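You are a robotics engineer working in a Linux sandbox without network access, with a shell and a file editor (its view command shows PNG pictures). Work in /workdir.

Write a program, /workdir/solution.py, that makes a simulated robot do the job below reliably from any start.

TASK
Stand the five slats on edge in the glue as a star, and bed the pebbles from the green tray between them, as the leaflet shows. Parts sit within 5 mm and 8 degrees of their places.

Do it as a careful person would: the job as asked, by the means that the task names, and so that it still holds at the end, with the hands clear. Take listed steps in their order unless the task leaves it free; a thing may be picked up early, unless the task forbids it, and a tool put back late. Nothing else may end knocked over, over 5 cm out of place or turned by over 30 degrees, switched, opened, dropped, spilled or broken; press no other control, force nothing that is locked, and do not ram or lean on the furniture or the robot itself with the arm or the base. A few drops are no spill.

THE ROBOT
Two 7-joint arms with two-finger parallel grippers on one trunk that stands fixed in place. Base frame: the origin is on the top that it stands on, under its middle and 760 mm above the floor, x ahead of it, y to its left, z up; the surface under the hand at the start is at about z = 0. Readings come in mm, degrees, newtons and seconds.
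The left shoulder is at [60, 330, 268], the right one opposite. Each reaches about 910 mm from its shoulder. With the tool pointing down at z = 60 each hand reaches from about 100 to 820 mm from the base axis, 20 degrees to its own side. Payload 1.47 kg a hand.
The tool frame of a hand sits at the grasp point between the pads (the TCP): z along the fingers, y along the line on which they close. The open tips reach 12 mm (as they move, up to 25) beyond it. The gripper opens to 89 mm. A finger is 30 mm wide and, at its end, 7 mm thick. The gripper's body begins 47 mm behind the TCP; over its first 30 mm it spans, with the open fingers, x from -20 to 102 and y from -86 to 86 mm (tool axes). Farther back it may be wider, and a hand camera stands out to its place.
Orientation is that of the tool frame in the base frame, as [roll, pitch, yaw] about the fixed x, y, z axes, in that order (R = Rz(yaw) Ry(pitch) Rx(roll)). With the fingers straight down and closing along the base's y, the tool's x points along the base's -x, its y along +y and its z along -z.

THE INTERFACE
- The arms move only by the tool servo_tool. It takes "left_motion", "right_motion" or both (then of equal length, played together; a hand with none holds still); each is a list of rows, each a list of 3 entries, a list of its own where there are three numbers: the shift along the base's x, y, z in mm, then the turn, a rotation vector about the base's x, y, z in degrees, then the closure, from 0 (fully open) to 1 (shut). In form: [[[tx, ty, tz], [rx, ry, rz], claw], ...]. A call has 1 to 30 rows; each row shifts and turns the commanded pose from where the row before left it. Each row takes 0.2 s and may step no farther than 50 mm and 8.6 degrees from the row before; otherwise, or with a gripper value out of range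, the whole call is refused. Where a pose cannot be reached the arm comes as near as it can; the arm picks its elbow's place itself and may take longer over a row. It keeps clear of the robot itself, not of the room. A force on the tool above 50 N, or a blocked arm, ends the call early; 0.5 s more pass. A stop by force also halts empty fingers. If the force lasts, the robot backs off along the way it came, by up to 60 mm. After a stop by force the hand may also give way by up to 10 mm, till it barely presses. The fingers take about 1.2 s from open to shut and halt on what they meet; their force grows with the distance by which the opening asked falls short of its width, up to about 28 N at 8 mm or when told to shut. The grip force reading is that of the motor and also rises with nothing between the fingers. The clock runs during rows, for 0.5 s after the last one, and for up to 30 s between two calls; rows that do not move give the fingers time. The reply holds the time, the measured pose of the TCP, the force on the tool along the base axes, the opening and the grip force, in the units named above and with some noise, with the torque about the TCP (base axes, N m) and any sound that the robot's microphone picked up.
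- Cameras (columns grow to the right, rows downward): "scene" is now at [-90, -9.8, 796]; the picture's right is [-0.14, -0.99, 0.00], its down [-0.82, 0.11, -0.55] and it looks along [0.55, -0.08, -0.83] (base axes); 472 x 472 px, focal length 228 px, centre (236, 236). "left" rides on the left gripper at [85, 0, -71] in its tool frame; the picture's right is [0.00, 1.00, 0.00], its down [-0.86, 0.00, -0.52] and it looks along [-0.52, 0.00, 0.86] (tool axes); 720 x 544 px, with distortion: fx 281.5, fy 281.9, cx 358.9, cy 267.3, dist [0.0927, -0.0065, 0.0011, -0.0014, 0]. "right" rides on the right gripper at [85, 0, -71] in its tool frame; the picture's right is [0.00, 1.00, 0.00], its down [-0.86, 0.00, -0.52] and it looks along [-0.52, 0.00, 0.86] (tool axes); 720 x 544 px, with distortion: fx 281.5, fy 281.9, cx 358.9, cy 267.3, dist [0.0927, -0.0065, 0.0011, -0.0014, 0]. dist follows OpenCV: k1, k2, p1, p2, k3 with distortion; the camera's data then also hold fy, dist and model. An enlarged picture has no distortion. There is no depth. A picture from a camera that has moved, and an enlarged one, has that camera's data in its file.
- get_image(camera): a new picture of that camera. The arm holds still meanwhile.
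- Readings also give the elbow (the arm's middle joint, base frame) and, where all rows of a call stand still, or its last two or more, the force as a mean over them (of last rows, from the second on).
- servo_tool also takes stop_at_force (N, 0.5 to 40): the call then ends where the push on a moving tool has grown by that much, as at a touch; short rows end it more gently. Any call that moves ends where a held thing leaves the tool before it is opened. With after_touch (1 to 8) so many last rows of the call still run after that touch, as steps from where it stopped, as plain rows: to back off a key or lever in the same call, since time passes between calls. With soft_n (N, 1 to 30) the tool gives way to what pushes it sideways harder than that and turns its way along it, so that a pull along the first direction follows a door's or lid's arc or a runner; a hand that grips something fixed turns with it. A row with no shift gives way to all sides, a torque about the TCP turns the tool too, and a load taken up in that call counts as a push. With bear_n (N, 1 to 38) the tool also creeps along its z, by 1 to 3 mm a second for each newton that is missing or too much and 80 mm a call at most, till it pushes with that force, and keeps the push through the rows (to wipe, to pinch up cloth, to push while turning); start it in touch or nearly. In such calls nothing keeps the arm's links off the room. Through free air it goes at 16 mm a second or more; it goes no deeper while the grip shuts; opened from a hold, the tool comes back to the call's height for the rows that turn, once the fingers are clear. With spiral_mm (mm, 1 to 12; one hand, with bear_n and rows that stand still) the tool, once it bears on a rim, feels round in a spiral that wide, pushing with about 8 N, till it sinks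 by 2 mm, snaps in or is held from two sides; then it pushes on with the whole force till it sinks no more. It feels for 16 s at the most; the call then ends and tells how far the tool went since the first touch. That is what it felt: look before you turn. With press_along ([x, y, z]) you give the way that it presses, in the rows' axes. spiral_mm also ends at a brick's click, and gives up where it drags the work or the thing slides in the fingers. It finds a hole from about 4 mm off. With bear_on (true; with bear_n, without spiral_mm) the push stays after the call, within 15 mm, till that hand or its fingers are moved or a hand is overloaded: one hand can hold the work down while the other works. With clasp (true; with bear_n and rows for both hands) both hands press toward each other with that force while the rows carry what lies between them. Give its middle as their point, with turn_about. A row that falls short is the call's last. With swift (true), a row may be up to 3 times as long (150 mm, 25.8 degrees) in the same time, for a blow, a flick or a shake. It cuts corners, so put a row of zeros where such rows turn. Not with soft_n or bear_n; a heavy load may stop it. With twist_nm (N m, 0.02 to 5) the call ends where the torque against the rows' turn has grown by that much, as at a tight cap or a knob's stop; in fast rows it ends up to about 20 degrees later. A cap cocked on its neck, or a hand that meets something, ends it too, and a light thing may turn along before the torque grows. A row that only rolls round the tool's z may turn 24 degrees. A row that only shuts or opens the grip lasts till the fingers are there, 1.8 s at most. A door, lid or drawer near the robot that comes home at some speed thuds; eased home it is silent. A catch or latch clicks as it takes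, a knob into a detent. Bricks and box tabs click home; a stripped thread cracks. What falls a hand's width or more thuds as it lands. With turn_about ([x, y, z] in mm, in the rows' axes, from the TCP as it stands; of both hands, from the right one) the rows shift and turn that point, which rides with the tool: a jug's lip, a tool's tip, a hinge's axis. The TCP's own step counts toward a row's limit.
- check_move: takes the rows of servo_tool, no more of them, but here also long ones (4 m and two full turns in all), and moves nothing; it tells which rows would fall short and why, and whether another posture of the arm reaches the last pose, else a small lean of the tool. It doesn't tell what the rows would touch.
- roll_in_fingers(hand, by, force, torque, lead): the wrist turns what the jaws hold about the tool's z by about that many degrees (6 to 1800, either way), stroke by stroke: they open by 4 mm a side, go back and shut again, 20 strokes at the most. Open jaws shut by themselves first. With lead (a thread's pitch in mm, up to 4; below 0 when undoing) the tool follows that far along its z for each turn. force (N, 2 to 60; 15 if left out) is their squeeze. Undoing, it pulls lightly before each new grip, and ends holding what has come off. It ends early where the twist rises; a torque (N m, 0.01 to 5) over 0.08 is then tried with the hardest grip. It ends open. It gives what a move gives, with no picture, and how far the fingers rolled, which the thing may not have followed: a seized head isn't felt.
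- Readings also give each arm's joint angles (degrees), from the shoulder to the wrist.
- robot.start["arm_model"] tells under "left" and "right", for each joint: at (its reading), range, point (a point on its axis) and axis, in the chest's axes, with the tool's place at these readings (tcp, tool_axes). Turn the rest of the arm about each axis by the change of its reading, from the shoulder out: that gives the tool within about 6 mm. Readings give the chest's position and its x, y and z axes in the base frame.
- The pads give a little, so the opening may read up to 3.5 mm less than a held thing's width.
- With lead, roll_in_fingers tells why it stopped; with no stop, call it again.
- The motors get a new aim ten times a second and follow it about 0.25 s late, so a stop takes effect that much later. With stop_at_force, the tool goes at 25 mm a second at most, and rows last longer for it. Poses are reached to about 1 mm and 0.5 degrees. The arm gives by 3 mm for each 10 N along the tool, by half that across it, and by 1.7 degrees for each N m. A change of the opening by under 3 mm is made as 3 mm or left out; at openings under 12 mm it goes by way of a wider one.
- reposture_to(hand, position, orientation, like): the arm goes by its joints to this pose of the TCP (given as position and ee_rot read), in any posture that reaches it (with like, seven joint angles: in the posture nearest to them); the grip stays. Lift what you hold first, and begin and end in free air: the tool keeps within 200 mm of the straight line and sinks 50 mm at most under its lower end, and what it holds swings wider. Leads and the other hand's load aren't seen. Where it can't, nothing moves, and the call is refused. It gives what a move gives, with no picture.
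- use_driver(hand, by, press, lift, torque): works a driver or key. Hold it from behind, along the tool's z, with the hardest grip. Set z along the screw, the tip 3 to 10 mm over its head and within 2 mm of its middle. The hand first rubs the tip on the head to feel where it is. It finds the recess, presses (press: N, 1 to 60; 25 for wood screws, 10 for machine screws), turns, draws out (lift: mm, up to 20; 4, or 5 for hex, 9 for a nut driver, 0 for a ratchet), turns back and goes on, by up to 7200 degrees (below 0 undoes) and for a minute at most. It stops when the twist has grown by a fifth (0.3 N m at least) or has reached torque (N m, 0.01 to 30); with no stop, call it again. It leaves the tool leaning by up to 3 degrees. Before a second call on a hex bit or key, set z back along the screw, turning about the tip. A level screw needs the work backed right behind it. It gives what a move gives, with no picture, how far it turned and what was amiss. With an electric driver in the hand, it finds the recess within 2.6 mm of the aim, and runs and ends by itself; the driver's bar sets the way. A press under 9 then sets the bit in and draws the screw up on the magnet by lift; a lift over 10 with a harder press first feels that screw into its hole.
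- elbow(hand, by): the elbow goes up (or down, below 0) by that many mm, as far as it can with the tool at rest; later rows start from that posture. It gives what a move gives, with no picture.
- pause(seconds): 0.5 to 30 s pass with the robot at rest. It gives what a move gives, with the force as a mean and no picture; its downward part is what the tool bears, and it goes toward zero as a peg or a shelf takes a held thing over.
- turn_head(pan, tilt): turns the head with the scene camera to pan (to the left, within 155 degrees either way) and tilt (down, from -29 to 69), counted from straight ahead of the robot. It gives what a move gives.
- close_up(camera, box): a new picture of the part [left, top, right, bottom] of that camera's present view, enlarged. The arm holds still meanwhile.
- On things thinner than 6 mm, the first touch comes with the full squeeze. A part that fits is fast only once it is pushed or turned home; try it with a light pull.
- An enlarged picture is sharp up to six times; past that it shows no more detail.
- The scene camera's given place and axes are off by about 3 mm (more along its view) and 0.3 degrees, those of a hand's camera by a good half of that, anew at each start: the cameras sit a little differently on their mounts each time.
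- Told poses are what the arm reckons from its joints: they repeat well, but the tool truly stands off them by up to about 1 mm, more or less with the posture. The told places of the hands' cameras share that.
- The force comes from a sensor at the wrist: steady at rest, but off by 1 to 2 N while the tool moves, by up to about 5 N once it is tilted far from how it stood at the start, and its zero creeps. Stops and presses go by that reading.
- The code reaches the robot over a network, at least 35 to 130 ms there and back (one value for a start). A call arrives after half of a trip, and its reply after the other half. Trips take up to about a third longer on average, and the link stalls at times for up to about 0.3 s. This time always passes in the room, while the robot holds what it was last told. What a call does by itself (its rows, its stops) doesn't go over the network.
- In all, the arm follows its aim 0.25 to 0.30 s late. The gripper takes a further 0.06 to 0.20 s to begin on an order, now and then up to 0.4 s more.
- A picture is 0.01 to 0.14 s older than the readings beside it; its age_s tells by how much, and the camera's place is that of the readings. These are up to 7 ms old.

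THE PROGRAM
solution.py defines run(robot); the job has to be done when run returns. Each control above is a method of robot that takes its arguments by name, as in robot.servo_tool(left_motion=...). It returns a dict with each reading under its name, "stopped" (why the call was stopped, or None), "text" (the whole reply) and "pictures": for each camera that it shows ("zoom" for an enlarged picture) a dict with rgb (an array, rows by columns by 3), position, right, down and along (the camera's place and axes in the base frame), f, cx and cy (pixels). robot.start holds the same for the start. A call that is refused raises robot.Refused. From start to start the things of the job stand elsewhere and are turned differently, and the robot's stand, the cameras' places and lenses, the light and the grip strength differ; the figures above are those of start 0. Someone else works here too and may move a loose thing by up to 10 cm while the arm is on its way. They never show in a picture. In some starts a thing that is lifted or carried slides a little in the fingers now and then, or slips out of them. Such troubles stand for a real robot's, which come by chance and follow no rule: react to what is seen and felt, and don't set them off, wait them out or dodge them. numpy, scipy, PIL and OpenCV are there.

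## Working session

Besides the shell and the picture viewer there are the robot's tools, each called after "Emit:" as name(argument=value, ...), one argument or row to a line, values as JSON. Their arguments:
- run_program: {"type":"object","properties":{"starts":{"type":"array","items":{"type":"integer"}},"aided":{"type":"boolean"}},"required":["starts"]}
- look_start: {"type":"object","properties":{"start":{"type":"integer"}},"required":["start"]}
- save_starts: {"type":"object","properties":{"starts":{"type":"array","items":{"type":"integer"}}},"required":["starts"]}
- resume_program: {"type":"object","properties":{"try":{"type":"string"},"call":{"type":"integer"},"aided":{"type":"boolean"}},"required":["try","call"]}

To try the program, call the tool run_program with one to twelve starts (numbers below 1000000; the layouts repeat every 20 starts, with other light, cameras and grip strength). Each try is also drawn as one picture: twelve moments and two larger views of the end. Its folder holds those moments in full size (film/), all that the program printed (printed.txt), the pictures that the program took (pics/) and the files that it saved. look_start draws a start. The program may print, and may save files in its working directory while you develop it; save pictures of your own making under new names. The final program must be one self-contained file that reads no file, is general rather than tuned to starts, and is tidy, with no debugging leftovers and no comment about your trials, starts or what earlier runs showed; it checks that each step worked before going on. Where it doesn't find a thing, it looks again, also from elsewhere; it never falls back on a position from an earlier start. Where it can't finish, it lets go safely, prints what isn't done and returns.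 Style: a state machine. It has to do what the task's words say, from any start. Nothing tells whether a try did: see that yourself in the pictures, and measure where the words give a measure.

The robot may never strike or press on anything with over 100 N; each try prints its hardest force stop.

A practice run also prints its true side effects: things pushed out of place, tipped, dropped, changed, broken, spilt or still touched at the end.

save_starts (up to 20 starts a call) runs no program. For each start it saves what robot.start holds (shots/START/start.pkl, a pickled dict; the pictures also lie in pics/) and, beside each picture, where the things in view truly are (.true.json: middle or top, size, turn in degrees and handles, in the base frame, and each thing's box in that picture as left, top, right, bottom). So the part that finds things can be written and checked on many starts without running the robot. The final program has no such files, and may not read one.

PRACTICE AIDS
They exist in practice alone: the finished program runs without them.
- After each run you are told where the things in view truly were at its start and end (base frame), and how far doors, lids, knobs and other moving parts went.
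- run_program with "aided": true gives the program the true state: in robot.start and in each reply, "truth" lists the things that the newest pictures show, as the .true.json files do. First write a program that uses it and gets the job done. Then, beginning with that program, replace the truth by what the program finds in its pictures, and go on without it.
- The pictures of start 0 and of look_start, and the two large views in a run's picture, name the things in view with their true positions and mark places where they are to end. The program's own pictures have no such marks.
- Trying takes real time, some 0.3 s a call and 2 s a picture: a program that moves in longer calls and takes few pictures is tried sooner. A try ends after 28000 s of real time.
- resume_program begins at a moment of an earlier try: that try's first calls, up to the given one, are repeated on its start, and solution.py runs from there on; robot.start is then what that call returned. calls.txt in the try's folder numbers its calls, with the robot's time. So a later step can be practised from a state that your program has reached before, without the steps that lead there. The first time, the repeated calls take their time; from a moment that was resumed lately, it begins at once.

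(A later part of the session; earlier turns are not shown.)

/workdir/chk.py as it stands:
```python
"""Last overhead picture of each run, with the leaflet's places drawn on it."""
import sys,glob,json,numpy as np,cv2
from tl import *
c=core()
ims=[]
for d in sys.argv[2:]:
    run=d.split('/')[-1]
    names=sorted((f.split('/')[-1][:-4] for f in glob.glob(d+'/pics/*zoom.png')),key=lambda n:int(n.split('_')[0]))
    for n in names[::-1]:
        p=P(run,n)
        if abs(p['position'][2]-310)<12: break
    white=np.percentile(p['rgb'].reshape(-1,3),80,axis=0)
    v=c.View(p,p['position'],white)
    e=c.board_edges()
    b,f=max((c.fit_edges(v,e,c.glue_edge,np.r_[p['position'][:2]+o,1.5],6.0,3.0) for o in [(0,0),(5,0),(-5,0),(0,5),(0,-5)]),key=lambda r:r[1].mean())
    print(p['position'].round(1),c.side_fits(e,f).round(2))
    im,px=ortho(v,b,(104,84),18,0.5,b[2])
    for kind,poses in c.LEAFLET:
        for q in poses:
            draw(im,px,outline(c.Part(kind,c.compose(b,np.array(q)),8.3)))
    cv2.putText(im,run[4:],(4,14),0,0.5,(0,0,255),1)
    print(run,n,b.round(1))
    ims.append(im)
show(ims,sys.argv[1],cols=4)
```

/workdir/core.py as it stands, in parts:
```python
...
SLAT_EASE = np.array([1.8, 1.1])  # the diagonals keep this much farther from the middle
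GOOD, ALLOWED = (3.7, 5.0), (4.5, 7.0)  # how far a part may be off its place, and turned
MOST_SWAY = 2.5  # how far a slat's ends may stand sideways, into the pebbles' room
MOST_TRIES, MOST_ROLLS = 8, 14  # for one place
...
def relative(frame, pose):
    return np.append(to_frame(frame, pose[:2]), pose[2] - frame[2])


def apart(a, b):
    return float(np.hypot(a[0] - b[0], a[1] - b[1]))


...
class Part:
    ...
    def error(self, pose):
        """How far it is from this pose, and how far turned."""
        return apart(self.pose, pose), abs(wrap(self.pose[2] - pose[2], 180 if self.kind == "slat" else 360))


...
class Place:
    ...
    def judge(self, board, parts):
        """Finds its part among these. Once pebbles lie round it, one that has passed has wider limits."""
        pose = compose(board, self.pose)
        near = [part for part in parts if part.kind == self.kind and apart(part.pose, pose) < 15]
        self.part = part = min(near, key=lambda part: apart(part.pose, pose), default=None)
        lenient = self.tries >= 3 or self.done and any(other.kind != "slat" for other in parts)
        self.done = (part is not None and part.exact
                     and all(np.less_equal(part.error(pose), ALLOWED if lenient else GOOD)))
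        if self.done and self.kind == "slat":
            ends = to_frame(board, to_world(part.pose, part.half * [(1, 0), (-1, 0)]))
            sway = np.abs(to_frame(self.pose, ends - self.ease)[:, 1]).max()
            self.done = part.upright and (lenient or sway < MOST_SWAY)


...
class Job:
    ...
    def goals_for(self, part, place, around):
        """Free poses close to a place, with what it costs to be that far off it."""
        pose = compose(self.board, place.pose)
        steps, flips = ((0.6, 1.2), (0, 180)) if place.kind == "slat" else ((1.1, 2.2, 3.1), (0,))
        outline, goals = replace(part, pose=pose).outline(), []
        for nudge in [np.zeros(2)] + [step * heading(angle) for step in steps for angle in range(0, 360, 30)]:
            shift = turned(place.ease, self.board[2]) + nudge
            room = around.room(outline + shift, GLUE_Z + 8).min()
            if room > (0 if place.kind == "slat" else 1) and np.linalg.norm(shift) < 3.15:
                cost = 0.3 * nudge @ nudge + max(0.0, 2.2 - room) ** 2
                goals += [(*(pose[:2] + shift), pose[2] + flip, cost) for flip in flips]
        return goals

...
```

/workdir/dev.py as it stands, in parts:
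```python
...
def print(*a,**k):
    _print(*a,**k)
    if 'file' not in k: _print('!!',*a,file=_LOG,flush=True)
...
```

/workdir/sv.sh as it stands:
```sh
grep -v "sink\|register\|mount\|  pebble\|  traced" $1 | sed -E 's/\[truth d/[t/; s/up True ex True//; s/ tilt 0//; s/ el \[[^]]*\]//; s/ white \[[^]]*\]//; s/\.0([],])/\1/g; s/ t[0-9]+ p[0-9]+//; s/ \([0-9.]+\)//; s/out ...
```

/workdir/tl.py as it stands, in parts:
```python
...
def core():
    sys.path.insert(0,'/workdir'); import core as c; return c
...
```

Emit:
run_program(
  starts=[110,111,112,113,114,115,116,117,118,119,120,121],
)

```text
start 110: the program ran to its end; ended at 1288 s after 618 calls; force stops 0; side effects: none; picture: runs/041_start110/film.png
truly, at the start (base frame, mm): painted slat middle [356.0, 261.0, 19.0], turned -81.0 degrees; painted slat middle [362.0, 222.0, 19.0], turned -81.0 degrees; painted slat middle [369.0, 183.0, 19.0], turned -81.0 degrees; painted slat middle [375.0, 143.0, 19.0], turned -81.0 degrees; painted slat middle [382.0, 104.0, 19.0], turned -81.0 degrees; oval pebble middle [504.0, -254.0, 13.0], turned -5.0 degrees; oval pebble middle [450.0, -403.0, 13.0], turned 4.0 degrees; oval pebble middle [509.0, -402.0, 12.0], turned -11.0 degrees; oval pebble middle [395.0, -302.0, 12.0], turned -10.0 degrees; oval pebble middle [509.0, -350.0, 12.0], turned -10.0 degrees; oval pebble middle [396.0, -201.0, 12.0], turned 4.0 degrees; oval pebble middle [507.0, -202.0, 12.0], turned -23.0 degrees; oval pebble middle [393.0, -253.0, 12.0], turned -20.0 degrees; oval pebble middle [396.0, -403.0, 12.0], turned -15.0 degrees; oval pebble middle [449.0, -303.0, 12.0], turned 12.0 degrees; oval pebble middle [448.0, -253.0, 12.0], turned 16.0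 degrees
truly, at the end (base frame, mm): painted slat middle [307.0, -85.0, 19.0], turned -51.0 degrees; painted slat middle [410.0, -81.0, 19.0], turned -127.0 degrees; painted slat middle [304.0, -7.0, 19.0], turned -127.0 degrees; painted slat middle [409.0, -4.0, 19.0], turned -51.0 degrees; painted slat middle [358.0, -43.0, 19.0], turned 1.0 degrees; oval pebble middle [315.0, -48.0, 17.0], turned 0.0 degrees; oval pebble middle [402.0, -43.0, 17.0], turned 1.0 degrees; oval pebble middle [282.0, -66.0, 17.0], turned -108.0 degrees; oval pebble middle [283.0, -26.0, 17.0], turned -69.0 degrees; oval pebble middle [437.0, -60.0, 17.0], turned -69.0 degrees; oval pebble middle [433.0, -23.0, 17.0], turned -108.0 degrees; oval pebble middle [340.0, -90.0, 16.0], turned -105.0 degrees; oval pebble middle [380.0, -88.0, 16.0], turned -74.0 degrees; oval pebble middle [313.0, -108.0, 16.0], turned -144.0 degrees; oval pebble middle [404.0, -105.0, 16.0], turned -34.0 degrees; speckled round pebble middle [313.0, -443.0, 10.0], turned -109.0 degrees
The star is complete.

start 111: the program ran to its end; ended at 1308 s after 610 calls; force stops 0; side effects: none; picture: runs/041_start111/film.png
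truly, at the start (base frame, mm): painted slat middle [399.0, 299.0, 19.0], turned -95.0 degrees; painted slat middle [396.0, 259.0, 19.0], turned -95.0 degrees; painted slat middle [392.0, 219.0, 19.0], turned -95.0 degrees; painted slat middle [388.0, 179.0, 19.0], turned -95.0 degrees; painted slat middle [385.0, 139.0, 19.0], turned -95.0 degrees; oval pebble middle [504.0, -204.0, 13.0], turned -5.0 degrees; oval pebble middle [450.0, -353.0, 13.0], turned 4.0 degrees; oval pebble middle [509.0, -352.0, 12.0], turned -11.0 degrees; oval pebble middle [395.0, -252.0, 12.0], turned -10.0 degrees; oval pebble middle [509.0, -300.0, 12.0], turned -10.0 degrees; oval pebble middle [396.0, -151.0, 12.0], turned 4.0 degrees; oval pebble middle [507.0, -152.0, 12.0], turned -23.0 degrees; oval pebble middle [393.0, -203.0, 12.0], turned -20.0 degrees; oval pebble middle [396.0, -353.0, 12.0], turned -15.0 degrees; oval pebble middle [449.0, -253.0, 12.0], turned 12.0 degrees; oval pebble middle [448.0, -203.0, 12.0], turned 16.0 degrees
truly, at the end (base frame, mm): painted slat middle [307.0, -34.0, 19.0], turned 129.0 degrees; painted slat middle [412.0, -32.0, 19.0], turned -126.0 degrees; painted slat middle [359.0, 7.0, 19.0], turned -178.0 degrees; painted slat middle [305.0, 44.0, 19.0], turned -127.0 degrees; painted slat middle [409.0, 46.0, 19.0], turned 129.0 degrees; oval pebble middle [282.0, -17.0, 17.0], turned -108.0 degrees; oval pebble middle [434.0, 28.0, 17.0], turned -108.0 degrees; oval pebble middle [337.0, 49.0, 16.0], turned -74.0 degrees; oval pebble middle [381.0, -38.0, 16.0], turned -75.0 degrees; oval pebble middle [380.0, 49.0, 16.0], turned -103.0 degrees; oval pebble middle [313.0, -59.0, 16.0], turned -144.0 degrees; oval pebble middle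 [402.0, 67.0, 16.0], turned -143.0 degrees; round pebble middle [316.0, -444.0, 9.0], turned 4.0 degrees; large angular pebble middle [303.0, -465.0, 9.0], turned 79.0 degrees; chipped pebble middle [296.0, -440.0, 10.0], turned 69.0 degrees; veined angular pebble middle [324.0, -460.0, 7.0], turned -44.0 degrees
The star is complete.

start 112: the program ran to its end; ended at 1312 s after 643 calls; force stops 0; side effects: none; picture: runs/041_start112/film.png
truly, at the start (base frame, mm): painted slat middle [378.0, 272.0, 19.0], turned -104.0 degrees; painted slat middle [369.0, 233.0, 19.0], turned -104.0 degrees; painted slat middle [359.0, 194.0, 19.0], turned -104.0 degrees; painted slat middle [350.0, 155.0, 19.0], turned -104.0 degrees; painted slat middle [341.0, 116.0, 19.0], turned -104.0 degrees; oval pebble middle [504.0, -254.0, 13.0], turned -5.0 degrees; oval pebble middle [450.0, -403.0, 13.0], turned 4.0 degrees; oval pebble middle [509.0, -402.0, 12.0], turned -11.0 degrees; oval pebble middle [395.0, -302.0, 12.0], turned -10.0 degrees; oval pebble middle [509.0, -349.0, 12.0], turned -10.0 degrees; oval pebble middle [396.0, -201.0, 12.0], turned 4.0 degrees; oval pebble middle [508.0, -202.0, 12.0], turned -23.0 degrees; oval pebble middle [393.0, -253.0, 12.0], turned -20.0 degrees; oval pebble middle [396.0, -403.0, 12.0], turned -15.0 degrees; oval pebble middle [449.0, -303.0, 12.0], turned 12.0 degrees; oval pebble middle [448.0, -253.0, 12.0], turned 16.0 degrees
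truly, at the end (base frame, mm): painted slat middle [307.0, -85.0, 19.0], turned 129.0 degrees; painted slat middle [412.0, -82.0, 19.0], turned -127.0 degrees; painted slat middle [305.0, -7.0, 19.0], turned -127.0 degrees; painted slat middle [411.0, -5.0, 19.0], turned 129.0 degrees; painted slat middle [358.0, -45.0, 19.0], turned -178.0 degrees; oval pebble middle [315.0, -47.0, 17.0], turned 1.0 degrees; oval pebble middle [399.0, -44.0, 17.0], turned -1.0 degrees; oval pebble middle [435.0, -60.0, 17.0], turned -70.0 degrees; oval pebble middle [283.0, -26.0, 17.0], turned -70.0 degrees; oval pebble middle [282.0, -67.0, 17.0], turned -105.0 degrees; oval pebble middle [434.0, -24.0, 17.0], turned -109.0 degrees; oval pebble middle [337.0, -1.0, 16.0], turned -74.0 degrees; oval pebble middle [380.0, -86.0, 16.0], turned -72.0 degrees; oval pebble middle [337.0, -90.0, 16.0], turned -104.0 degrees; oval pebble middle [313.0, -109.0, 16.0], turned -145.0 degrees; oval pebble middle [403.0, 17.0, 16.0], turned -145.0 degrees
truly, parts that move: blower dial turns from 0 (shut) to 100 (open) degrees: 0 at the start, 0 to 0 on the way, 0 at the end
The star is complete.

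start 113: the program ran to its end; ended at 1306 s after 634 calls; force stops 0; side effects: none; picture: runs/041_start113/film.png
truly, at the start (base frame, mm): painted slat middle [423.0, 259.0, 19.0], turned -115.0 degrees; painted slat middle [405.0, 223.0, 19.0], turned -115.0 degrees; painted slat middle [388.0, 187.0, 19.0], turned -115.0 degrees; painted slat middle [371.0, 151.0, 19.0], turned -115.0 degrees; painted slat middle [354.0, 115.0, 19.0], turned -115.0 degrees; oval pebble middle [504.0, -254.0, 13.0], turned -5.0 degrees; oval pebble middle [450.0, -403.0, 13.0], turned 4.0 degrees; oval pebble middle [509.0, -402.0, 12.0], turned -11.0 degrees; oval pebble middle [395.0, -302.0, 12.0], turned -10.0 degrees; oval pebble middle [509.0, -350.0, 12.0], turned -10.0 degrees; oval pebble middle [396.0, -201.0, 12.0], turned 4.0 degrees; oval pebble middle [507.0, -202.0, 12.0], turned -23.0 degrees; oval pebble middle [393.0, -253.0, 12.0], turned -20.0 degrees; oval pebble middle [396.0, -403.0, 12.0], turned -15.0 degrees; oval pebble middle [442.0, -292.0, 12.0], turned -1.0 degrees; oval pebble middle [448.0, -253.0, 12.0], turned 16.0 degrees
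truly, at the end (base frame, mm): painted slat middle [307.0, -85.0, 19.0], turned 129.0 degrees; painted slat middle [410.0, -82.0, 19.0], turned -127.0 degrees; painted slat middle [306.0, -7.0, 19.0], turned -126.0 degrees; painted slat middle [411.0, -4.0, 19.0], turned 129.0 degrees; painted slat middle [359.0, -45.0, 19.0], turned -179.0 degrees; oval pebble middle [315.0, -48.0, 17.0], turned 1.0 degrees; oval pebble middle [283.0, -66.0, 17.0], turned -108.0 degrees; oval pebble middle [284.0, -26.0, 17.0], turned -68.0 degrees; oval pebble middle [434.0, -23.0, 17.0], turned -108.0 degrees; oval pebble middle [382.0, -87.0, 16.0], turned -75.0 degrees; oval pebble middle [338.0, -87.0, 16.0], turned -103.0 degrees; oval pebble middle [381.0, -1.0, 16.0], turned -102.0 degrees; oval pebble middle [314.0, -108.0, 16.0], turned -145.0 degrees; oval pebble middle [403.0, 17.0, 16.0], turned -143.0 degrees; oval pebble middle [406.0, -105.0, 16.0], turned -34.0 degrees; speckled round pebble middle [313.0, -443.0, 10.0], turned -109.0 degrees
The star is complete.

start 114: the program ran to its end; ended at 1304 s after 621 calls; force stops 0; side effects: none; picture: runs/041_start114/film.png
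truly, at the start (base frame, mm): painted slat middle [355.0, 260.0, 19.0], turned -78.0 degrees; painted slat middle [363.0, 221.0, 19.0], turned -78.0 degrees; painted slat middle [372.0, 182.0, 19.0], turned -78.0 degrees; painted slat middle [380.0, 142.0, 19.0], turned -78.0 degrees; painted slat middle [388.0, 103.0, 19.0], turned -78.0 degrees; oval pebble middle [504.0, -254.0, 13.0], turned -5.0 degrees; oval pebble middle [450.0, -403.0, 13.0], turned 4.0 degrees; oval pebble middle [509.0, -402.0, 12.0], turned -11.0 degrees; oval pebble middle [395.0, -302.0, 12.0], turned -10.0 degrees; oval pebble middle [509.0, -350.0, 12.0], turned -10.0 degrees; oval pebble middle [396.0, -201.0, 12.0], turned 4.0 degrees; oval pebble middle [507.0, -202.0, 12.0], turned -23.0 degrees; oval pebble middle [393.0, -253.0, 12.0], turned -20.0 degrees; oval pebble middle [396.0, -403.0, 12.0], turned -15.0 degrees; oval pebble middle [449.0, -303.0, 12.0], turned 12.0 degrees; oval pebble middle [448.0, -253.0, 12.0], turned 16.0 degrees
truly, at the end (base frame, mm): painted slat middle [307.0, -84.0, 19.0], turned -51.0 degrees; painted slat middle [412.0, -82.0, 19.0], turned -127.0 degrees; painted slat middle [306.0, -7.0, 19.0], turned -127.0 degrees; painted slat middle [409.0, -5.0, 19.0], turned -50.0 degrees; painted slat middle [357.0, -45.0, 19.0], turned 2.0 degrees; oval pebble middle [315.0, -47.0, 17.0], turned 1.0 degrees; oval pebble middle [282.0, -65.0, 17.0], turned -109.0 degrees; oval pebble middle [283.0, -25.0, 17.0], turned -69.0 degrees; oval pebble middle [435.0, -22.0, 17.0], turned -108.0 degrees; oval pebble middle [337.0, -88.0, 16.0], turned -104.0 degrees; oval pebble middle [381.0, -87.0, 16.0], turned -75.0 degrees; oval pebble middle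 [314.0, -107.0, 16.0], turned -144.0 degrees; oval pebble middle [403.0, 18.0, 16.0], turned -142.0 degrees; oval pebble middle [406.0, -105.0, 16.0], turned -34.0 degrees; speckled round pebble middle [313.0, -443.0, 10.0], turned -109.0 degrees; large speckled angular pebble middle [312.0, -470.0, 9.0], turned 99.0 degrees
The star is complete.

start 115: the program ran to its end; ended at 1236 s after 627 calls; force stops 0; side effects: none; picture: runs/041_start115/film.png
truly, at the start (base frame, mm): painted slat middle [372.0, 208.0, 19.0], turned -84.0 degrees; painted slat middle [376.0, 168.0, 19.0], turned -84.0 degrees; painted slat middle [379.0, 128.0, 19.0], turned -84.0 degrees; painted slat middle [383.0, 88.0, 19.0], turned -84.0 degrees; painted slat middle [387.0, 48.0, 19.0], turned -84.0 degrees; oval pebble middle [504.0, -304.0, 13.0], turned -5.0 degrees; oval pebble middle [450.0, -453.0, 13.0], turned 4.0 degrees; oval pebble middle [509.0, -452.0, 12.0], turned -11.0 degrees; oval pebble middle [395.0, -352.0, 12.0], turned -10.0 degrees; oval pebble middle [509.0, -400.0, 12.0], turned -10.0 degrees; oval pebble middle [396.0, -251.0, 12.0], turned 4.0 degrees; oval pebble middle [507.0, -252.0, 12.0], turned -23.0 degrees; oval pebble middle [393.0, -303.0, 12.0], turned -20.0 degrees; oval pebble middle [396.0, -453.0, 12.0], turned -15.0 degrees; oval pebble middle [449.0, -353.0, 12.0], turned 12.0 degrees; oval pebble middle [448.0, -303.0, 12.0], turned 16.0 degrees
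truly, at the end (base frame, mm): painted slat middle [307.0, -135.0, 19.0], turned -51.0 degrees; painted slat middle [411.0, -131.0, 19.0], turned -127.0 degrees; painted slat middle [305.0, -57.0, 19.0], turned -127.0 degrees; painted slat middle [359.0, -93.0, 19.0], turned 1.0 degrees; painted slat middle [410.0, -55.0, 19.0], turned -51.0 degrees; oval pebble middle [316.0, -97.0, 17.0], turned 1.0 degrees; oval pebble middle [282.0, -117.0, 17.0], turned -108.0 degrees; oval pebble middle [284.0, -76.0, 17.0], turned -69.0 degrees; oval pebble middle [435.0, -73.0, 17.0], turned -109.0 degrees; oval pebble middle [337.0, -51.0, 16.0], turned -75.0 degrees; oval pebble middle [379.0, -138.0, 16.0], turned -72.0 degrees; oval pebble middle [381.0, -49.0, 16.0], turned -104.0 degrees; oval pebble middle [338.0, -138.0, 16.0], turned -104.0 degrees; oval pebble middle [315.0, -157.0, 16.0], turned -145.0 degrees; oval pebble middle [404.0, -33.0, 16.0], turned -143.0 degrees; oval pebble middle [406.0, -155.0, 16.0], turned -33.0 degrees
truly, parts that move: blower fan turns from 0 (shut) to 360 (open) degrees: -0 at the start, -0 to -0 on the way, -0 at the end
The star is complete.

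start 116: the program ran to its end; ended at 1287 s after 615 calls; force stops 0; side effects: none; picture: runs/041_start116/film.png
truly, at the start (base frame, mm): painted slat middle [423.0, 250.0, 19.0], turned -116.0 degrees; painted slat middle [406.0, 213.0, 19.0], turned -116.0 degrees; painted slat middle [389.0, 177.0, 19.0], turned -116.0 degrees; painted slat middle [372.0, 141.0, 19.0], turned -116.0 degrees; painted slat middle [355.0, 105.0, 19.0], turned -116.0 degrees; oval pebble middle [504.0, -254.0, 13.0], turned -5.0 degrees; oval pebble middle [450.0, -403.0, 13.0], turned 4.0 degrees; oval pebble middle [509.0, -402.0, 12.0], turned -11.0 degrees; oval pebble middle [395.0, -302.0, 12.0], turned -10.0 degrees; oval pebble middle [509.0, -350.0, 12.0], turned -10.0 degrees; oval pebble middle [396.0, -201.0, 12.0], turned 4.0 degrees; oval pebble middle [507.0, -202.0, 12.0], turned -23.0 degrees; oval pebble middle [393.0, -253.0, 12.0], turned -20.0 degrees; oval pebble middle [396.0, -403.0, 12.0], turned -15.0 degrees; oval pebble middle [449.0, -303.0, 12.0], turned 12.0 degrees; oval pebble middle [448.0, -253.0, 12.0], turned 16.0 degrees
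truly, at the end (base frame, mm): painted slat middle [307.0, -85.0, 19.0], turned 130.0 degrees; painted slat middle [411.0, -82.0, 19.0], turned -126.0 degrees; painted slat middle [305.0, -8.0, 19.0], turned -126.0 degrees; painted slat middle [409.0, -5.0, 19.0], turned 130.0 degrees; painted slat middle [358.0, -44.0, 19.0], turned -177.0 degrees; oval pebble middle [401.0, -46.0, 17.0], turned 1.0 degrees; oval pebble middle [315.0, -49.0, 17.0], turned 1.0 degrees; oval pebble middle [284.0, -66.0, 17.0], turned -108.0 degrees; oval pebble middle [284.0, -27.0, 17.0], turned -69.0 degrees; oval pebble middle [438.0, -62.0, 17.0], turned -68.0 degrees; oval pebble middle [434.0, -22.0, 17.0], turned -108.0 degrees; oval pebble middle [379.0, 0.0, 16.0], turned -102.0 degrees; oval pebble middle [382.0, -86.0, 16.0], turned -74.0 degrees; oval pebble middle [335.0, -1.0, 16.0], turned -74.0 degrees; oval pebble middle [338.0, -89.0, 16.0], turned -103.0 degrees; oval pebble middle [312.0, 15.0, 16.0], turned -34.0 degrees
truly, parts that move: blower dial turns from 0 (shut) to 100 (open) degrees: 0 at the start, 0 to 0 on the way, 0 at the end
The star is complete.

start 117: the program ran to its end; ended at 1303 s after 616 calls; force stops 0; side effects: none; picture: runs/041_start117/film.png
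truly, at the start (base frame, mm): painted slat middle [330.0, 257.0, 19.0], turned -76.0 degrees; painted slat middle [340.0, 218.0, 19.0], turned -76.0 degrees; painted slat middle [349.0, 179.0, 19.0], turned -76.0 degrees; painted slat middle [358.0, 140.0, 19.0], turned -76.0 degrees; painted slat middle [368.0, 101.0, 19.0], turned -76.0 degrees; oval pebble middle [504.0, -254.0, 13.0], turned -5.0 degrees; oval pebble middle [450.0, -403.0, 13.0], turned 4.0 degrees; oval pebble middle [509.0, -402.0, 12.0], turned -11.0 degrees; oval pebble middle [395.0, -302.0, 12.0], turned -10.0 degrees; oval pebble middle [509.0, -350.0, 12.0], turned -10.0 degrees; oval pebble middle [396.0, -201.0, 12.0], turned 4.0 degrees; oval pebble middle [507.0, -202.0, 12.0], turned -23.0 degrees; oval pebble middle [393.0, -253.0, 12.0], turned -20.0 degrees; oval pebble middle [396.0, -403.0, 12.0], turned -15.0 degrees; oval pebble middle [449.0, -303.0, 12.0], turned 12.0 degrees; oval pebble middle [448.0, -253.0, 12.0], turned 16.0 degrees
truly, at the end (base frame, mm): painted slat middle [307.0, -85.0, 19.0], turned -51.0 degrees; painted slat middle [411.0, -82.0, 19.0], turned -127.0 degrees; painted slat middle [305.0, -7.0, 19.0], turned -127.0 degrees; painted slat middle [410.0, -5.0, 19.0], turned -51.0 degrees; painted slat middle [358.0, -44.0, 19.0], turned 2.0 degrees; oval pebble middle [315.0, -47.0, 17.0], turned 1.0 degrees; oval pebble middle [283.0, -67.0, 17.0], turned -108.0 degrees; oval pebble middle [282.0, -26.0, 17.0], turned -69.0 degrees; oval pebble middle [433.0, -23.0, 17.0], turned -108.0 degrees; oval pebble middle [337.0, -2.0, 16.0], turned -73.0 degrees; oval pebble middle [381.0, -87.0, 16.0], turned -74.0 degrees; oval pebble middle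 [339.0, -89.0, 16.0], turned -103.0 degrees; oval pebble middle [312.0, 15.0, 16.0], turned -33.0 degrees; oval pebble middle [313.0, -108.0, 16.0], turned -144.0 degrees; oval pebble middle [402.0, 17.0, 16.0], turned -142.0 degrees; oval pebble middle [405.0, -106.0, 16.0], turned -34.0 degrees
The star is complete.

start 118: the program ran to its end; ended at 1336 s after 665 calls; force stops 0; side effects: none; picture: runs/041_start118/film.png
truly, at the start (base frame, mm): painted slat middle [401.0, 263.0, 19.0], turned -100.0 degrees; painted slat middle [394.0, 223.0, 19.0], turned -100.0 degrees; painted slat middle [386.0, 184.0, 19.0], turned -100.0 degrees; painted slat middle [379.0, 145.0, 19.0], turned -100.0 degrees; painted slat middle [372.0, 105.0, 19.0], turned -100.0 degrees; oval pebble middle [504.0, -254.0, 13.0], turned -5.0 degrees; oval pebble middle [450.0, -403.0, 13.0], turned 4.0 degrees; oval pebble middle [509.0, -402.0, 12.0], turned -11.0 degrees; oval pebble middle [395.0, -302.0, 12.0], turned -10.0 degrees; oval pebble middle [509.0, -350.0, 12.0], turned -10.0 degrees; oval pebble middle [396.0, -201.0, 12.0], turned 4.0 degrees; oval pebble middle [507.0, -202.0, 12.0], turned -23.0 degrees; oval pebble middle [393.0, -253.0, 12.0], turned -20.0 degrees; oval pebble middle [396.0, -403.0, 12.0], turned -15.0 degrees; oval pebble middle [449.0, -303.0, 12.0], turned 12.0 degrees; oval pebble middle [448.0, -253.0, 12.0], turned 16.0 degrees
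truly, at the end (base frame, mm): painted slat middle [308.0, -85.0, 19.0], turned 130.0 degrees; painted slat middle [413.0, -82.0, 19.0], turned -127.0 degrees; painted slat middle [307.0, -7.0, 19.0], turned -126.0 degrees; painted slat middle [411.0, -5.0, 19.0], turned 129.0 degrees; painted slat middle [360.0, -45.0, 19.0], turned -178.0 degrees; oval pebble middle [317.0, -47.0, 17.0], turned 4.0 degrees; oval pebble middle [282.0, -27.0, 17.0], turned -69.0 degrees; oval pebble middle [283.0, -65.0, 17.0], turned -105.0 degrees; oval pebble middle [435.0, -22.0, 17.0], turned -109.0 degrees; oval pebble middle [338.0, 0.0, 16.0], turned -75.0 degrees; oval pebble middle [339.0, -89.0, 16.0], turned -103.0 degrees; oval pebble middle [381.0, -89.0, 16.0], turned -74.0 degrees; oval pebble middle [314.0, -109.0, 16.0], turned -145.0 degrees; oval pebble middle [403.0, 19.0, 16.0], turned -145.0 degrees; oval pebble middle [406.0, -107.0, 16.0], turned -33.0 degrees; speckled round pebble middle [313.0, -443.0, 10.0], turned -109.0 degrees
The star is complete.

start 119: the program ran to its end; ended at 1399 s after 676 calls; force stops 0; side effects: none; picture: runs/041_start119/film.png
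truly, at the start (base frame, mm): painted slat middle [341.0, 268.0, 19.0], turned -72.0 degrees; painted slat middle [354.0, 230.0, 19.0], turned -72.0 degrees; painted slat middle [366.0, 192.0, 19.0], turned -72.0 degrees; painted slat middle [379.0, 154.0, 19.0], turned -72.0 degrees; painted slat middle [391.0, 116.0, 19.0], turned -72.0 degrees; oval pebble middle [504.0, -254.0, 13.0], turned -5.0 degrees; oval pebble middle [450.0, -403.0, 13.0], turned 4.0 degrees; oval pebble middle [509.0, -402.0, 12.0], turned -11.0 degrees; oval pebble middle [395.0, -302.0, 12.0], turned -10.0 degrees; oval pebble middle [509.0, -349.0, 12.0], turned -10.0 degrees; oval pebble middle [396.0, -201.0, 12.0], turned 4.0 degrees; oval pebble middle [508.0, -202.0, 12.0], turned -23.0 degrees; oval pebble middle [393.0, -253.0, 12.0], turned -20.0 degrees; oval pebble middle [396.0, -403.0, 12.0], turned -15.0 degrees; oval pebble middle [449.0, -303.0, 12.0], turned 12.0 degrees; oval pebble middle [448.0, -253.0, 12.0], turned 16.0 degrees
truly, at the end (base frame, mm): painted slat middle [410.0, -80.0, 19.0], turned -126.0 degrees; painted slat middle [305.0, -7.0, 19.0], turned -127.0 degrees; painted slat middle [410.0, -5.0, 19.0], turned -50.0 degrees; painted slat middle [359.0, -45.0, 19.0], turned 0.0 degrees; painted slat middle [307.0, -86.0, 19.0], turned -51.0 degrees; oval pebble middle [316.0, -48.0, 17.0], turned 2.0 degrees; oval pebble middle [283.0, -27.0, 17.0], turned -70.0 degrees; oval pebble middle [281.0, -67.0, 17.0], turned -104.0 degrees; oval pebble middle [435.0, -23.0, 17.0], turned -109.0 degrees; oval pebble middle [340.0, -91.0, 16.0], turned -103.0 degrees; oval pebble middle [381.0, -87.0, 16.0], turned -71.0 degrees; oval pebble middle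 [313.0, -108.0, 16.0], turned -144.0 degrees; oval pebble middle [403.0, 15.0, 16.0], turned -143.0 degrees; oval pebble middle [406.0, -105.0, 16.0], turned -37.0 degrees; speckled round pebble middle [313.0, -443.0, 10.0], turned -109.0 degrees; large speckled angular pebble middle [312.0, -470.0, 9.0], turned 99.0 degrees
truly, parts that move: blower dial turns from 0 (shut) to 100 (open) degrees: 0 at the start, 0 to 0 on the way, 0 at the end
The star is complete.

start 120: the program ran to its end; ended at 1405 s after 653 calls; force stops 0; side effects: none; picture: runs/041_start120/film.png
truly, at the start (base frame, mm): painted slat middle [364.0, 277.0, 19.0], turned -97.0 degrees; painted slat middle [360.0, 237.0, 19.0], turned -97.0 degrees; painted slat middle [355.0, 197.0, 19.0], turned -97.0 degrees; painted slat middle [339.0, 176.0, 19.0], turned 82.0 degrees; painted slat middle [346.0, 118.0, 19.0], turned -97.0 degrees; oval pebble middle [504.0, -254.0, 13.0], turned -5.0 degrees; oval pebble middle [450.0, -403.0, 13.0], turned 4.0 degrees; oval pebble middle [509.0, -402.0, 12.0], turned -11.0 degrees; oval pebble middle [395.0, -302.0, 12.0], turned -10.0 degrees; oval pebble middle [509.0, -350.0, 12.0], turned -10.0 degrees; oval pebble middle [396.0, -201.0, 12.0], turned 4.0 degrees; oval pebble middle [507.0, -202.0, 12.0], turned -23.0 degrees; oval pebble middle [393.0, -253.0, 12.0], turned -20.0 degrees; oval pebble middle [396.0, -403.0, 12.0], turned -15.0 degrees; oval pebble middle [449.0, -303.0, 12.0], turned 12.0 degrees; oval pebble middle [448.0, -253.0, 12.0], turned 16.0 degrees
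truly, at the end (base frame, mm): painted slat middle [307.0, -86.0, 19.0], turned 130.0 degrees; painted slat middle [411.0, -82.0, 19.0], turned -127.0 degrees; painted slat middle [305.0, -8.0, 19.0], turned -126.0 degrees; painted slat middle [410.0, -6.0, 19.0], turned -50.0 degrees; painted slat middle [358.0, -46.0, 19.0], turned -179.0 degrees; oval pebble middle [315.0, -49.0, 17.0], turned 2.0 degrees; oval pebble middle [403.0, -45.0, 17.0], turned 1.0 degrees; oval pebble middle [434.0, -24.0, 17.0], turned -109.0 degrees; oval pebble middle [281.0, -68.0, 17.0], turned -107.0 degrees; oval pebble middle [282.0, -28.0, 17.0], turned -69.0 degrees; oval pebble middle [337.0, -3.0, 16.0], turned -73.0 degrees; oval pebble middle [380.0, -89.0, 16.0], turned -73.0 degrees; oval pebble middle [380.0, -1.0, 16.0], turned -103.0 degrees; oval pebble middle [337.0, -89.0, 16.0], turned -104.0 degrees; oval pebble middle [312.0, 15.0, 16.0], turned -34.0 degrees; oval pebble middle [314.0, -110.0, 16.0], turned -145.0 degrees
The star is complete.

start 121: the program ran to its end; ended at 1294 s after 631 calls; force stops 0; side effects: none; picture: runs/041_start121/film.png
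truly, at the start (base frame, mm): painted slat middle [376.0, 253.0, 19.0], turned -90.0 degrees; painted slat middle [376.0, 213.0, 19.0], turned -90.0 degrees; painted slat middle [376.0, 173.0, 19.0], turned -90.0 degrees; painted slat middle [376.0, 133.0, 19.0], turned -90.0 degrees; painted slat middle [377.0, 93.0, 19.0], turned -90.0 degrees; oval pebble middle [504.0, -254.0, 13.0], turned -5.0 degrees; oval pebble middle [450.0, -403.0, 13.0], turned 4.0 degrees; oval pebble middle [509.0, -402.0, 12.0], turned -11.0 degrees; oval pebble middle [395.0, -302.0, 12.0], turned -10.0 degrees; oval pebble middle [509.0, -350.0, 12.0], turned -10.0 degrees; oval pebble middle [396.0, -201.0, 12.0], turned 4.0 degrees; oval pebble middle [507.0, -202.0, 12.0], turned -23.0 degrees; oval pebble middle [393.0, -253.0, 12.0], turned -20.0 degrees; oval pebble middle [396.0, -403.0, 12.0], turned -15.0 degrees; oval pebble middle [449.0, -303.0, 12.0], turned 12.0 degrees; oval pebble middle [448.0, -253.0, 12.0], turned 16.0 degrees
truly, at the end (base frame, mm): painted slat middle [308.0, -86.0, 19.0], turned -51.0 degrees; painted slat middle [411.0, -83.0, 19.0], turned -127.0 degrees; painted slat middle [306.0, -8.0, 19.0], turned -127.0 degrees; painted slat middle [410.0, -6.0, 19.0], turned -51.0 degrees; painted slat middle [359.0, -46.0, 19.0], turned 3.0 degrees; oval pebble middle [402.0, -45.0, 17.0], turned 0.0 degrees; oval pebble middle [316.0, -48.0, 17.0], turned 2.0 degrees; oval pebble middle [283.0, -67.0, 17.0], turned -107.0 degrees; oval pebble middle [283.0, -27.0, 17.0], turned -69.0 degrees; oval pebble middle [437.0, -62.0, 17.0], turned -70.0 degrees; oval pebble middle [435.0, -23.0, 17.0], turned -109.0 degrees; oval pebble middle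 [380.0, -1.0, 16.0], turned -104.0 degrees; oval pebble middle [381.0, -88.0, 16.0], turned -75.0 degrees; oval pebble middle [338.0, -89.0, 16.0], turned -104.0 degrees; oval pebble middle [314.0, -109.0, 16.0], turned -144.0 degrees; oval pebble middle [403.0, 17.0, 16.0], turned -143.0 degrees
truly, parts that move: blower dial turns from 0 (shut) to 100 (open) degrees: 0 at the start, 0 to 0 on the way, 0 at the end
The star is complete.
```

```bash
cd /workdir && python - <<'E'
import re,glob,numpy as np
for d in sorted(glob.glob('runs/041_*')):
    L=open(d+'/log.txt').read().split('\n')
    last=[l for l in L if re.match(r'\s+\w+ \[.*?\] err',l)][-19:]
    E=[(l.split()[0],np.array(eval(re.search(r'err (\[.*?\])',l)[1]))) for l in last]
    w=max(E,key=lambda e:np.hypot(*e[1][:2])); t=max(E,key=lambda e:abs(e[1][2]))
    picks=sum(' pick (' in l for l in L); aside=sum('ASIDE' in l for l in L); stray=[l.split()[1] for l in L if 'STRAY' in l]
    print(d[5:],'max %.1f %s'%(np.hypot(*w[1][:2]),w[0]),'turn %.1f %s'%(t[1][2],t[0]),'picks',picks,'aside',aside,'strays',stray,[l.strip()[:80] for l in L if 'STOP' in l or 'TEXT' in l])
E
python chk.py tmp/end041.png runs/041_start1* >/dev/null
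```

```text
041_start110 max 3.0 tan turn -1.7 black picks 23 aside 4 strays [] []
041_start111 max 3.0 slat turn 1.4 tan picks 23 aside 4 strays [] []
041_start112 max 4.3 slat turn 4.2 tan picks 24 aside 4 strays ['black'] []
041_start113 max 3.5 slat turn -2.4 slat picks 24 aside 5 strays [] []
041_start114 max 2.9 black turn -1.5 grey picks 23 aside 4 strays [] []
041_start115 max 3.2 black turn 2.7 black picks 23 aside 4 strays [] []
041_start116 max 3.0 black turn -1.0 grey picks 23 aside 4 strays [] []
041_start117 max 3.2 slat turn 1.8 black picks 23 aside 4 strays [] []
041_start118 max 3.0 slat turn 4.3 tan picks 25 aside 4 strays ['slat', 'slat'] []
041_start119 max 3.2 slat turn 4.4 tan picks 25 aside 4 strays ['black', 'grey'] []
041_start120 max 3.3 tan turn -2.0 grey picks 24 aside 4 strays ['black'] []
041_start121 max 2.7 tan turn 2.2 black picks 23 aside 4 strays [] []
```

View /workdir/tmp/end041.png

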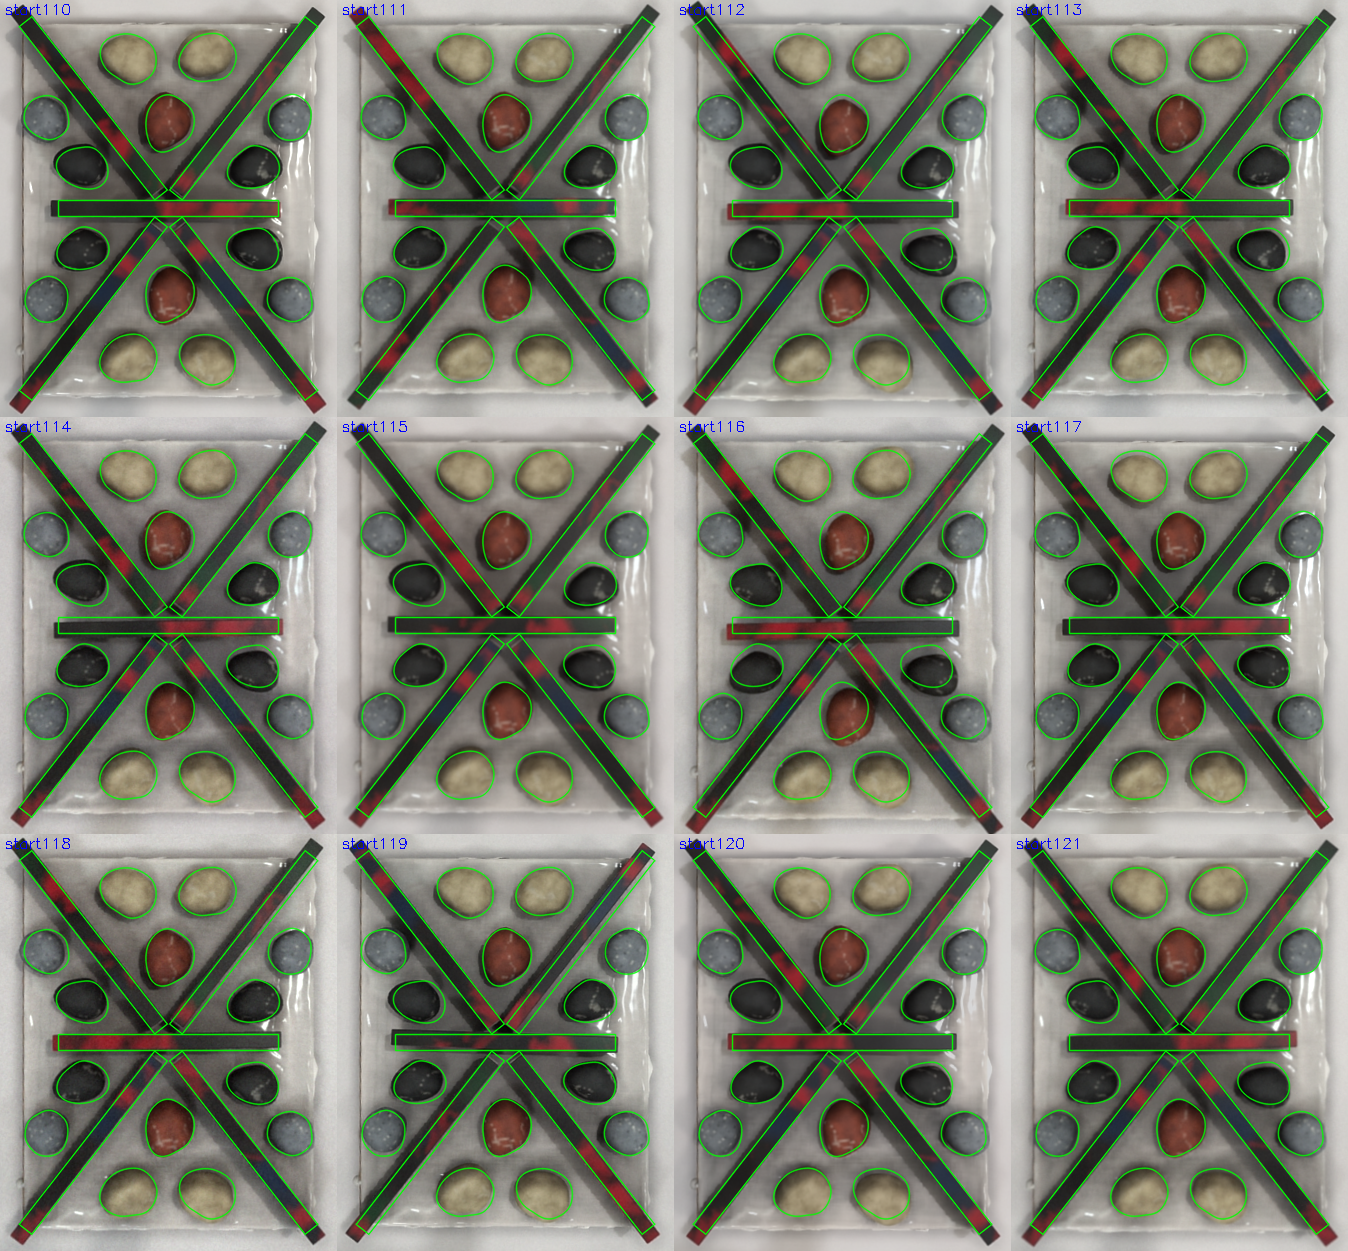

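```bash
cd /workdir && sh sv.sh runs/041_start112/log.txt | grep -E "plan (slat|black)|  slat|  black|STRAY" | cut -c1-150; python - <<'E'
from tl import *
c=core()
vs=pickle.load(open('runs/041_start112/views.pkl','rb'))
last=None
for v in vs:
    x=v['ctx']
    if x and x['board'] is not None and v['state'] in('find','pick'):
        S=[c.relative(x['board'],p['pose']) for p in x['on_board'] if p['kind']=='slat']
        S=[s for s in S if s[0]>20 and s[1]>20]
        if S and (last is None or c.apart(last,S[0])>0.15):
            last=S[0]; print(v['call'],len(x['on_board']),(S[0][:2]-(50.1,37.6)).round(1),np.round(x['board'],1))
E
```

```text
27 plan slat grasp [0, 0, 0] w 8.0 10.0 6.0 cost 0.0 to [0, 0, 90] shift [0, 0] room 50.0
       slat [0, 0, 90] err [0.8, 0.4, -0.3] 0.9  
49 plan slat grasp [0, 0, 0] w 8.0 10.0 6.0 cost 0.2 to [50.1, 37.6, 38] shift [2.4, 1.1] room 27.7
       slat [50.1, 37.6, 38] err [3.5, 1.1, -0.3] 3.7  
71 plan slat grasp [0, 0, 0] w 8.0 10.0 6.0 cost 0.0 to [-50.1, 37.6, -38] shift [-1.8, 1.1] room 29.1
       slat [-50.1, 37.6, -38] err [-1.8, 1.8, 0.1] 2.6  
93 plan slat grasp [0, 0, 0] w 8.0 10.0 6.0 cost 0.2 to [50.1, -37.6, -38] shift [2.4, -1.1] room 28.1
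       slat [50.1, -37.6, -38] err [3.1, -0.2, -0.1] 3.1  
116 plan slat grasp [0, 0, 0] w 8.0 10.0 6.0 cost 0.0 to [-50.1, -37.6, 38] shift [-1.8, -1.1] room 28.7
       slat [-50.1, -37.6, 38] err [-1.6, -1.3, 0.2] 2.1  
347 plan black grasp [16.7, 3.1, 10] w 20.9 4.5 4.0 cost 3.5 to [20.3, -42.6, -75.5] shift [0.9, -0.6] room 0.4
       black [20.3, -42.6, -75.5] err [0.6, 0.5, 2.2] 0.8  
372 plan black grasp [0.1, -7, 275] w 26.1 4.5 4.0 cost 6.7 to ASIDE shift [459.7, -361.8, -23.1] room 24.0
395 plan black grasp [16, -0.9, 535] w 20.9 4.5 4.0 cost 3.9 to [-20.3, -42.6, -104.5] shift [-1.9, -1.1] room 0.8
       black [-20.3, -42.6, -104.5] err [-2.2, -1.7, -0.5] 2.8  
420 plan black grasp [-16.8, -2.8, 190] w 19.8 4.5 4.0 cost 4.7 to [-20.3, 42.6, -75.5] shift [0, 1.1] room 1.0
       black [-20.3, 42.6, -75.5] err [-0.3, 2, 0.2] 2.0  
447 plan black grasp [-0.4, 0, 270] w 26.2 4.5 4.0 cost 7.9 to ASIDE shift [447.7, -313.8, -14.4] room 22.7
471 plan black grasp [-14.9, 1.8, 175] w 20.9 4.5 4.0 cost 6.2 to [20.3, 42.6, -104.5] shift [2.7, 1.5] room 0.7
       STRAY black [23.7, 44.5, -103.3] True True 0.93 
       black [20.3, 42.6, -104.5] err [3.4, 1.9, 1.2] 3.9  
491 plan black grasp [-14.9, 1.8, 175] w 20.9 4.5 1.8 cost 7.9 to [20.3, 42.6, -104.5] shift [1.9, 1.1] room 0.9
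       black [20.3, 42.6, -104.5] err [2.7, 1.4, -0] 3.0  
       slat [0, 0, 90] err [-0.1, 0.5, 0.6] 0.5  
       slat [50.1, 37.6, 38] err [4, 1.6, -0.3] 4.3  
       slat [-50.1, 37.6, -38] err [-2.1, 2.2, 0.1] 3.1  
       slat [50.1, -37.6, -38] err [2.4, -0.8, -0.2] 2.5  
       slat [-50.1, -37.6, 38] err [-1.7, -1.6, 0.1] 2.3  
       black [20.3, 42.6, -104.5] err [2.7, 1.4, -0.1] 3.1  
       black [-20.3, 42.6, -75.5] err [-0.3, 2, 0.3] 2.0  
       black [20.3, -42.6, -75.5] err [0.6, 0.5, 2.1] 0.7  
       black [-20.3, -42.6, -104.5] err [-2, -1.6, -0.5] 2.5  
69 2 [3.5 1.1] [358.  -44.7   1.6]
91 3 [3.3 1.1] [358.3 -44.7   1.6]
172 6 [4.  1.6] [358.6 -44.5   1.5]
218 7 [4.2 1.5] [358.  -44.1   1.5]
245 8 [3.5 1.3] [357.9 -45.    1.4]
269 9 [4.1 1.6] [358.4 -44.6   1.4]
296 10 [3.9 1.6] [358.5 -44.3   1.3]
319 10 [4.1 1.6] [358.9 -44.2   1.4]
417 13 [3.9 1.5] [358.8 -43.3   1.5]
```

```bash
cd /workdir && sh sv.sh runs/041_start118/log.txt | grep -E "plan slat|  slat" | cut -c1-120 | head -14; python - <<'E'
s=open('core.py').read()
def rep(a,b):
    global s
    assert s.count(a)==1,a
    s=s.replace(a,b)
rep("""GOOD, ALLOWED = (3.7, 5.0), (4.5, 7.0)  # how far a part may be off its place, and turned
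""","""GOOD_SLAT, GOOD_PEBBLE, ALLOWED = (3.3, 5.0), (3.7, 5.0), (4.5, 7.0)  # how far off its place, and turned
""")
rep("""        self.done = (part is not None and part.exact
                     and all(np.less_equal(part.error(pose), ALLOWED if lenient else GOOD)))
""","""        limits = ALLOWED if lenient else GOOD_SLAT if self.kind == "slat" else GOOD_PEBBLE
        self.done = part is not None and part.exact and all(np.less_equal(part.error(pose), limits))
""")
open('core.py','w').write(s)
E
grep -n "GOOD" core.py; awk 'length>120' core.py; cp core.py solution.py; cp core.py tmp/core_042.py; python -c "import solution"
```

```text
29 plan slat grasp [0, 0, 0] w 8.0 10.0 6.0 cost 0.0 to [0, 0, 90] shift [0, 0] room 50.0
       slat [0, 0, 90] err [0.7, 0.2, 0.3] 0.7  
54 plan slat grasp [0, 0, 0] w 8.0 10.0 6.0 cost 0.1 to [50.1, 37.6, 38] shift [2.4, 1.1] room 28.2
       slat [50.1, 37.6, 38] err [3.7, 1.2, 0.1] 3.9  
72 plan slat grasp [0, 0, 0] w 8.0 10.0 6.0 cost 0.3 to [50.1, 37.6, 38] shift [2.4, 1.1] room 27.9
       slat [50.1, 37.6, 38] err [3.3, 1.1, 0.3] 3.5  
96 plan slat grasp [0, 0, 0] w 8.0 10.0 6.0 cost 0.0 to [-50.1, 37.6, -38] shift [-1.8, 1.1] room 28.9
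       slat [-50.1, 37.6, -38] err [-1.6, 2.1, 0.5] 2.6  
121 plan slat grasp [0, 0, 0] w 8.0 10.0 6.0 cost 0.4 to [50.1, -37.6, -38] shift [2.4, -1.1] room 27.5
       slat [50.1, 37.6, 38] err [3.5, 1.4, 0.4] 3.7  
       slat [50.1, -37.6, -38] err [2.6, -0.2, -0] 2.6  
142 plan slat grasp [0, 0, 0] w 8.0 10.0 6.0 cost 0.4 to [50.1, 37.6, 38] shift [2.4, 1.1] room 27.8
       slat [50.1, 37.6, 38] err [2.3, 1.6, 0.1] 2.8  
165 plan slat grasp [0, 0, 0] w 8.0 10.0 6.0 cost 0.0 to [-50.1, -37.6, 38] shift [-1.8, -1.1] room 29.2
44:GOOD_SLAT, GOOD_PEBBLE, ALLOWED = (3.3, 5.0), (3.7, 5.0), (4.5, 7.0)  # how far off its place, and turned
211:        limits = ALLOWED if lenient else GOOD_SLAT if self.kind == "slat" else GOOD_PEBBLE
```

```bash
cd /workdir && python - <<'E'
s=open('core.py').read()
def rep(a,b):
    global s
    assert s.count(a)==1,a
    s=s.replace(a,b)
rep("""        outline, goals = replace(part, pose=pose).outline(), []
""","""        pull = 0.3 if place.kind == "slat" and place.tries else 0.0  # a slat that is set anew keeps closer
        outline, goals = replace(part, pose=pose).outline(), []
""")
rep("""cost = 0.3 * nudge @ nudge + max(""","""cost = 0.3 * nudge @ nudge + pull * shift @ shift + max(""")
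open('core.py','w').write(s)
E
awk 'length>120' core.py; cp core.py solution.py; cp core.py tmp/core_042.py; python -c "import solution"
```

```text
(no output)
```

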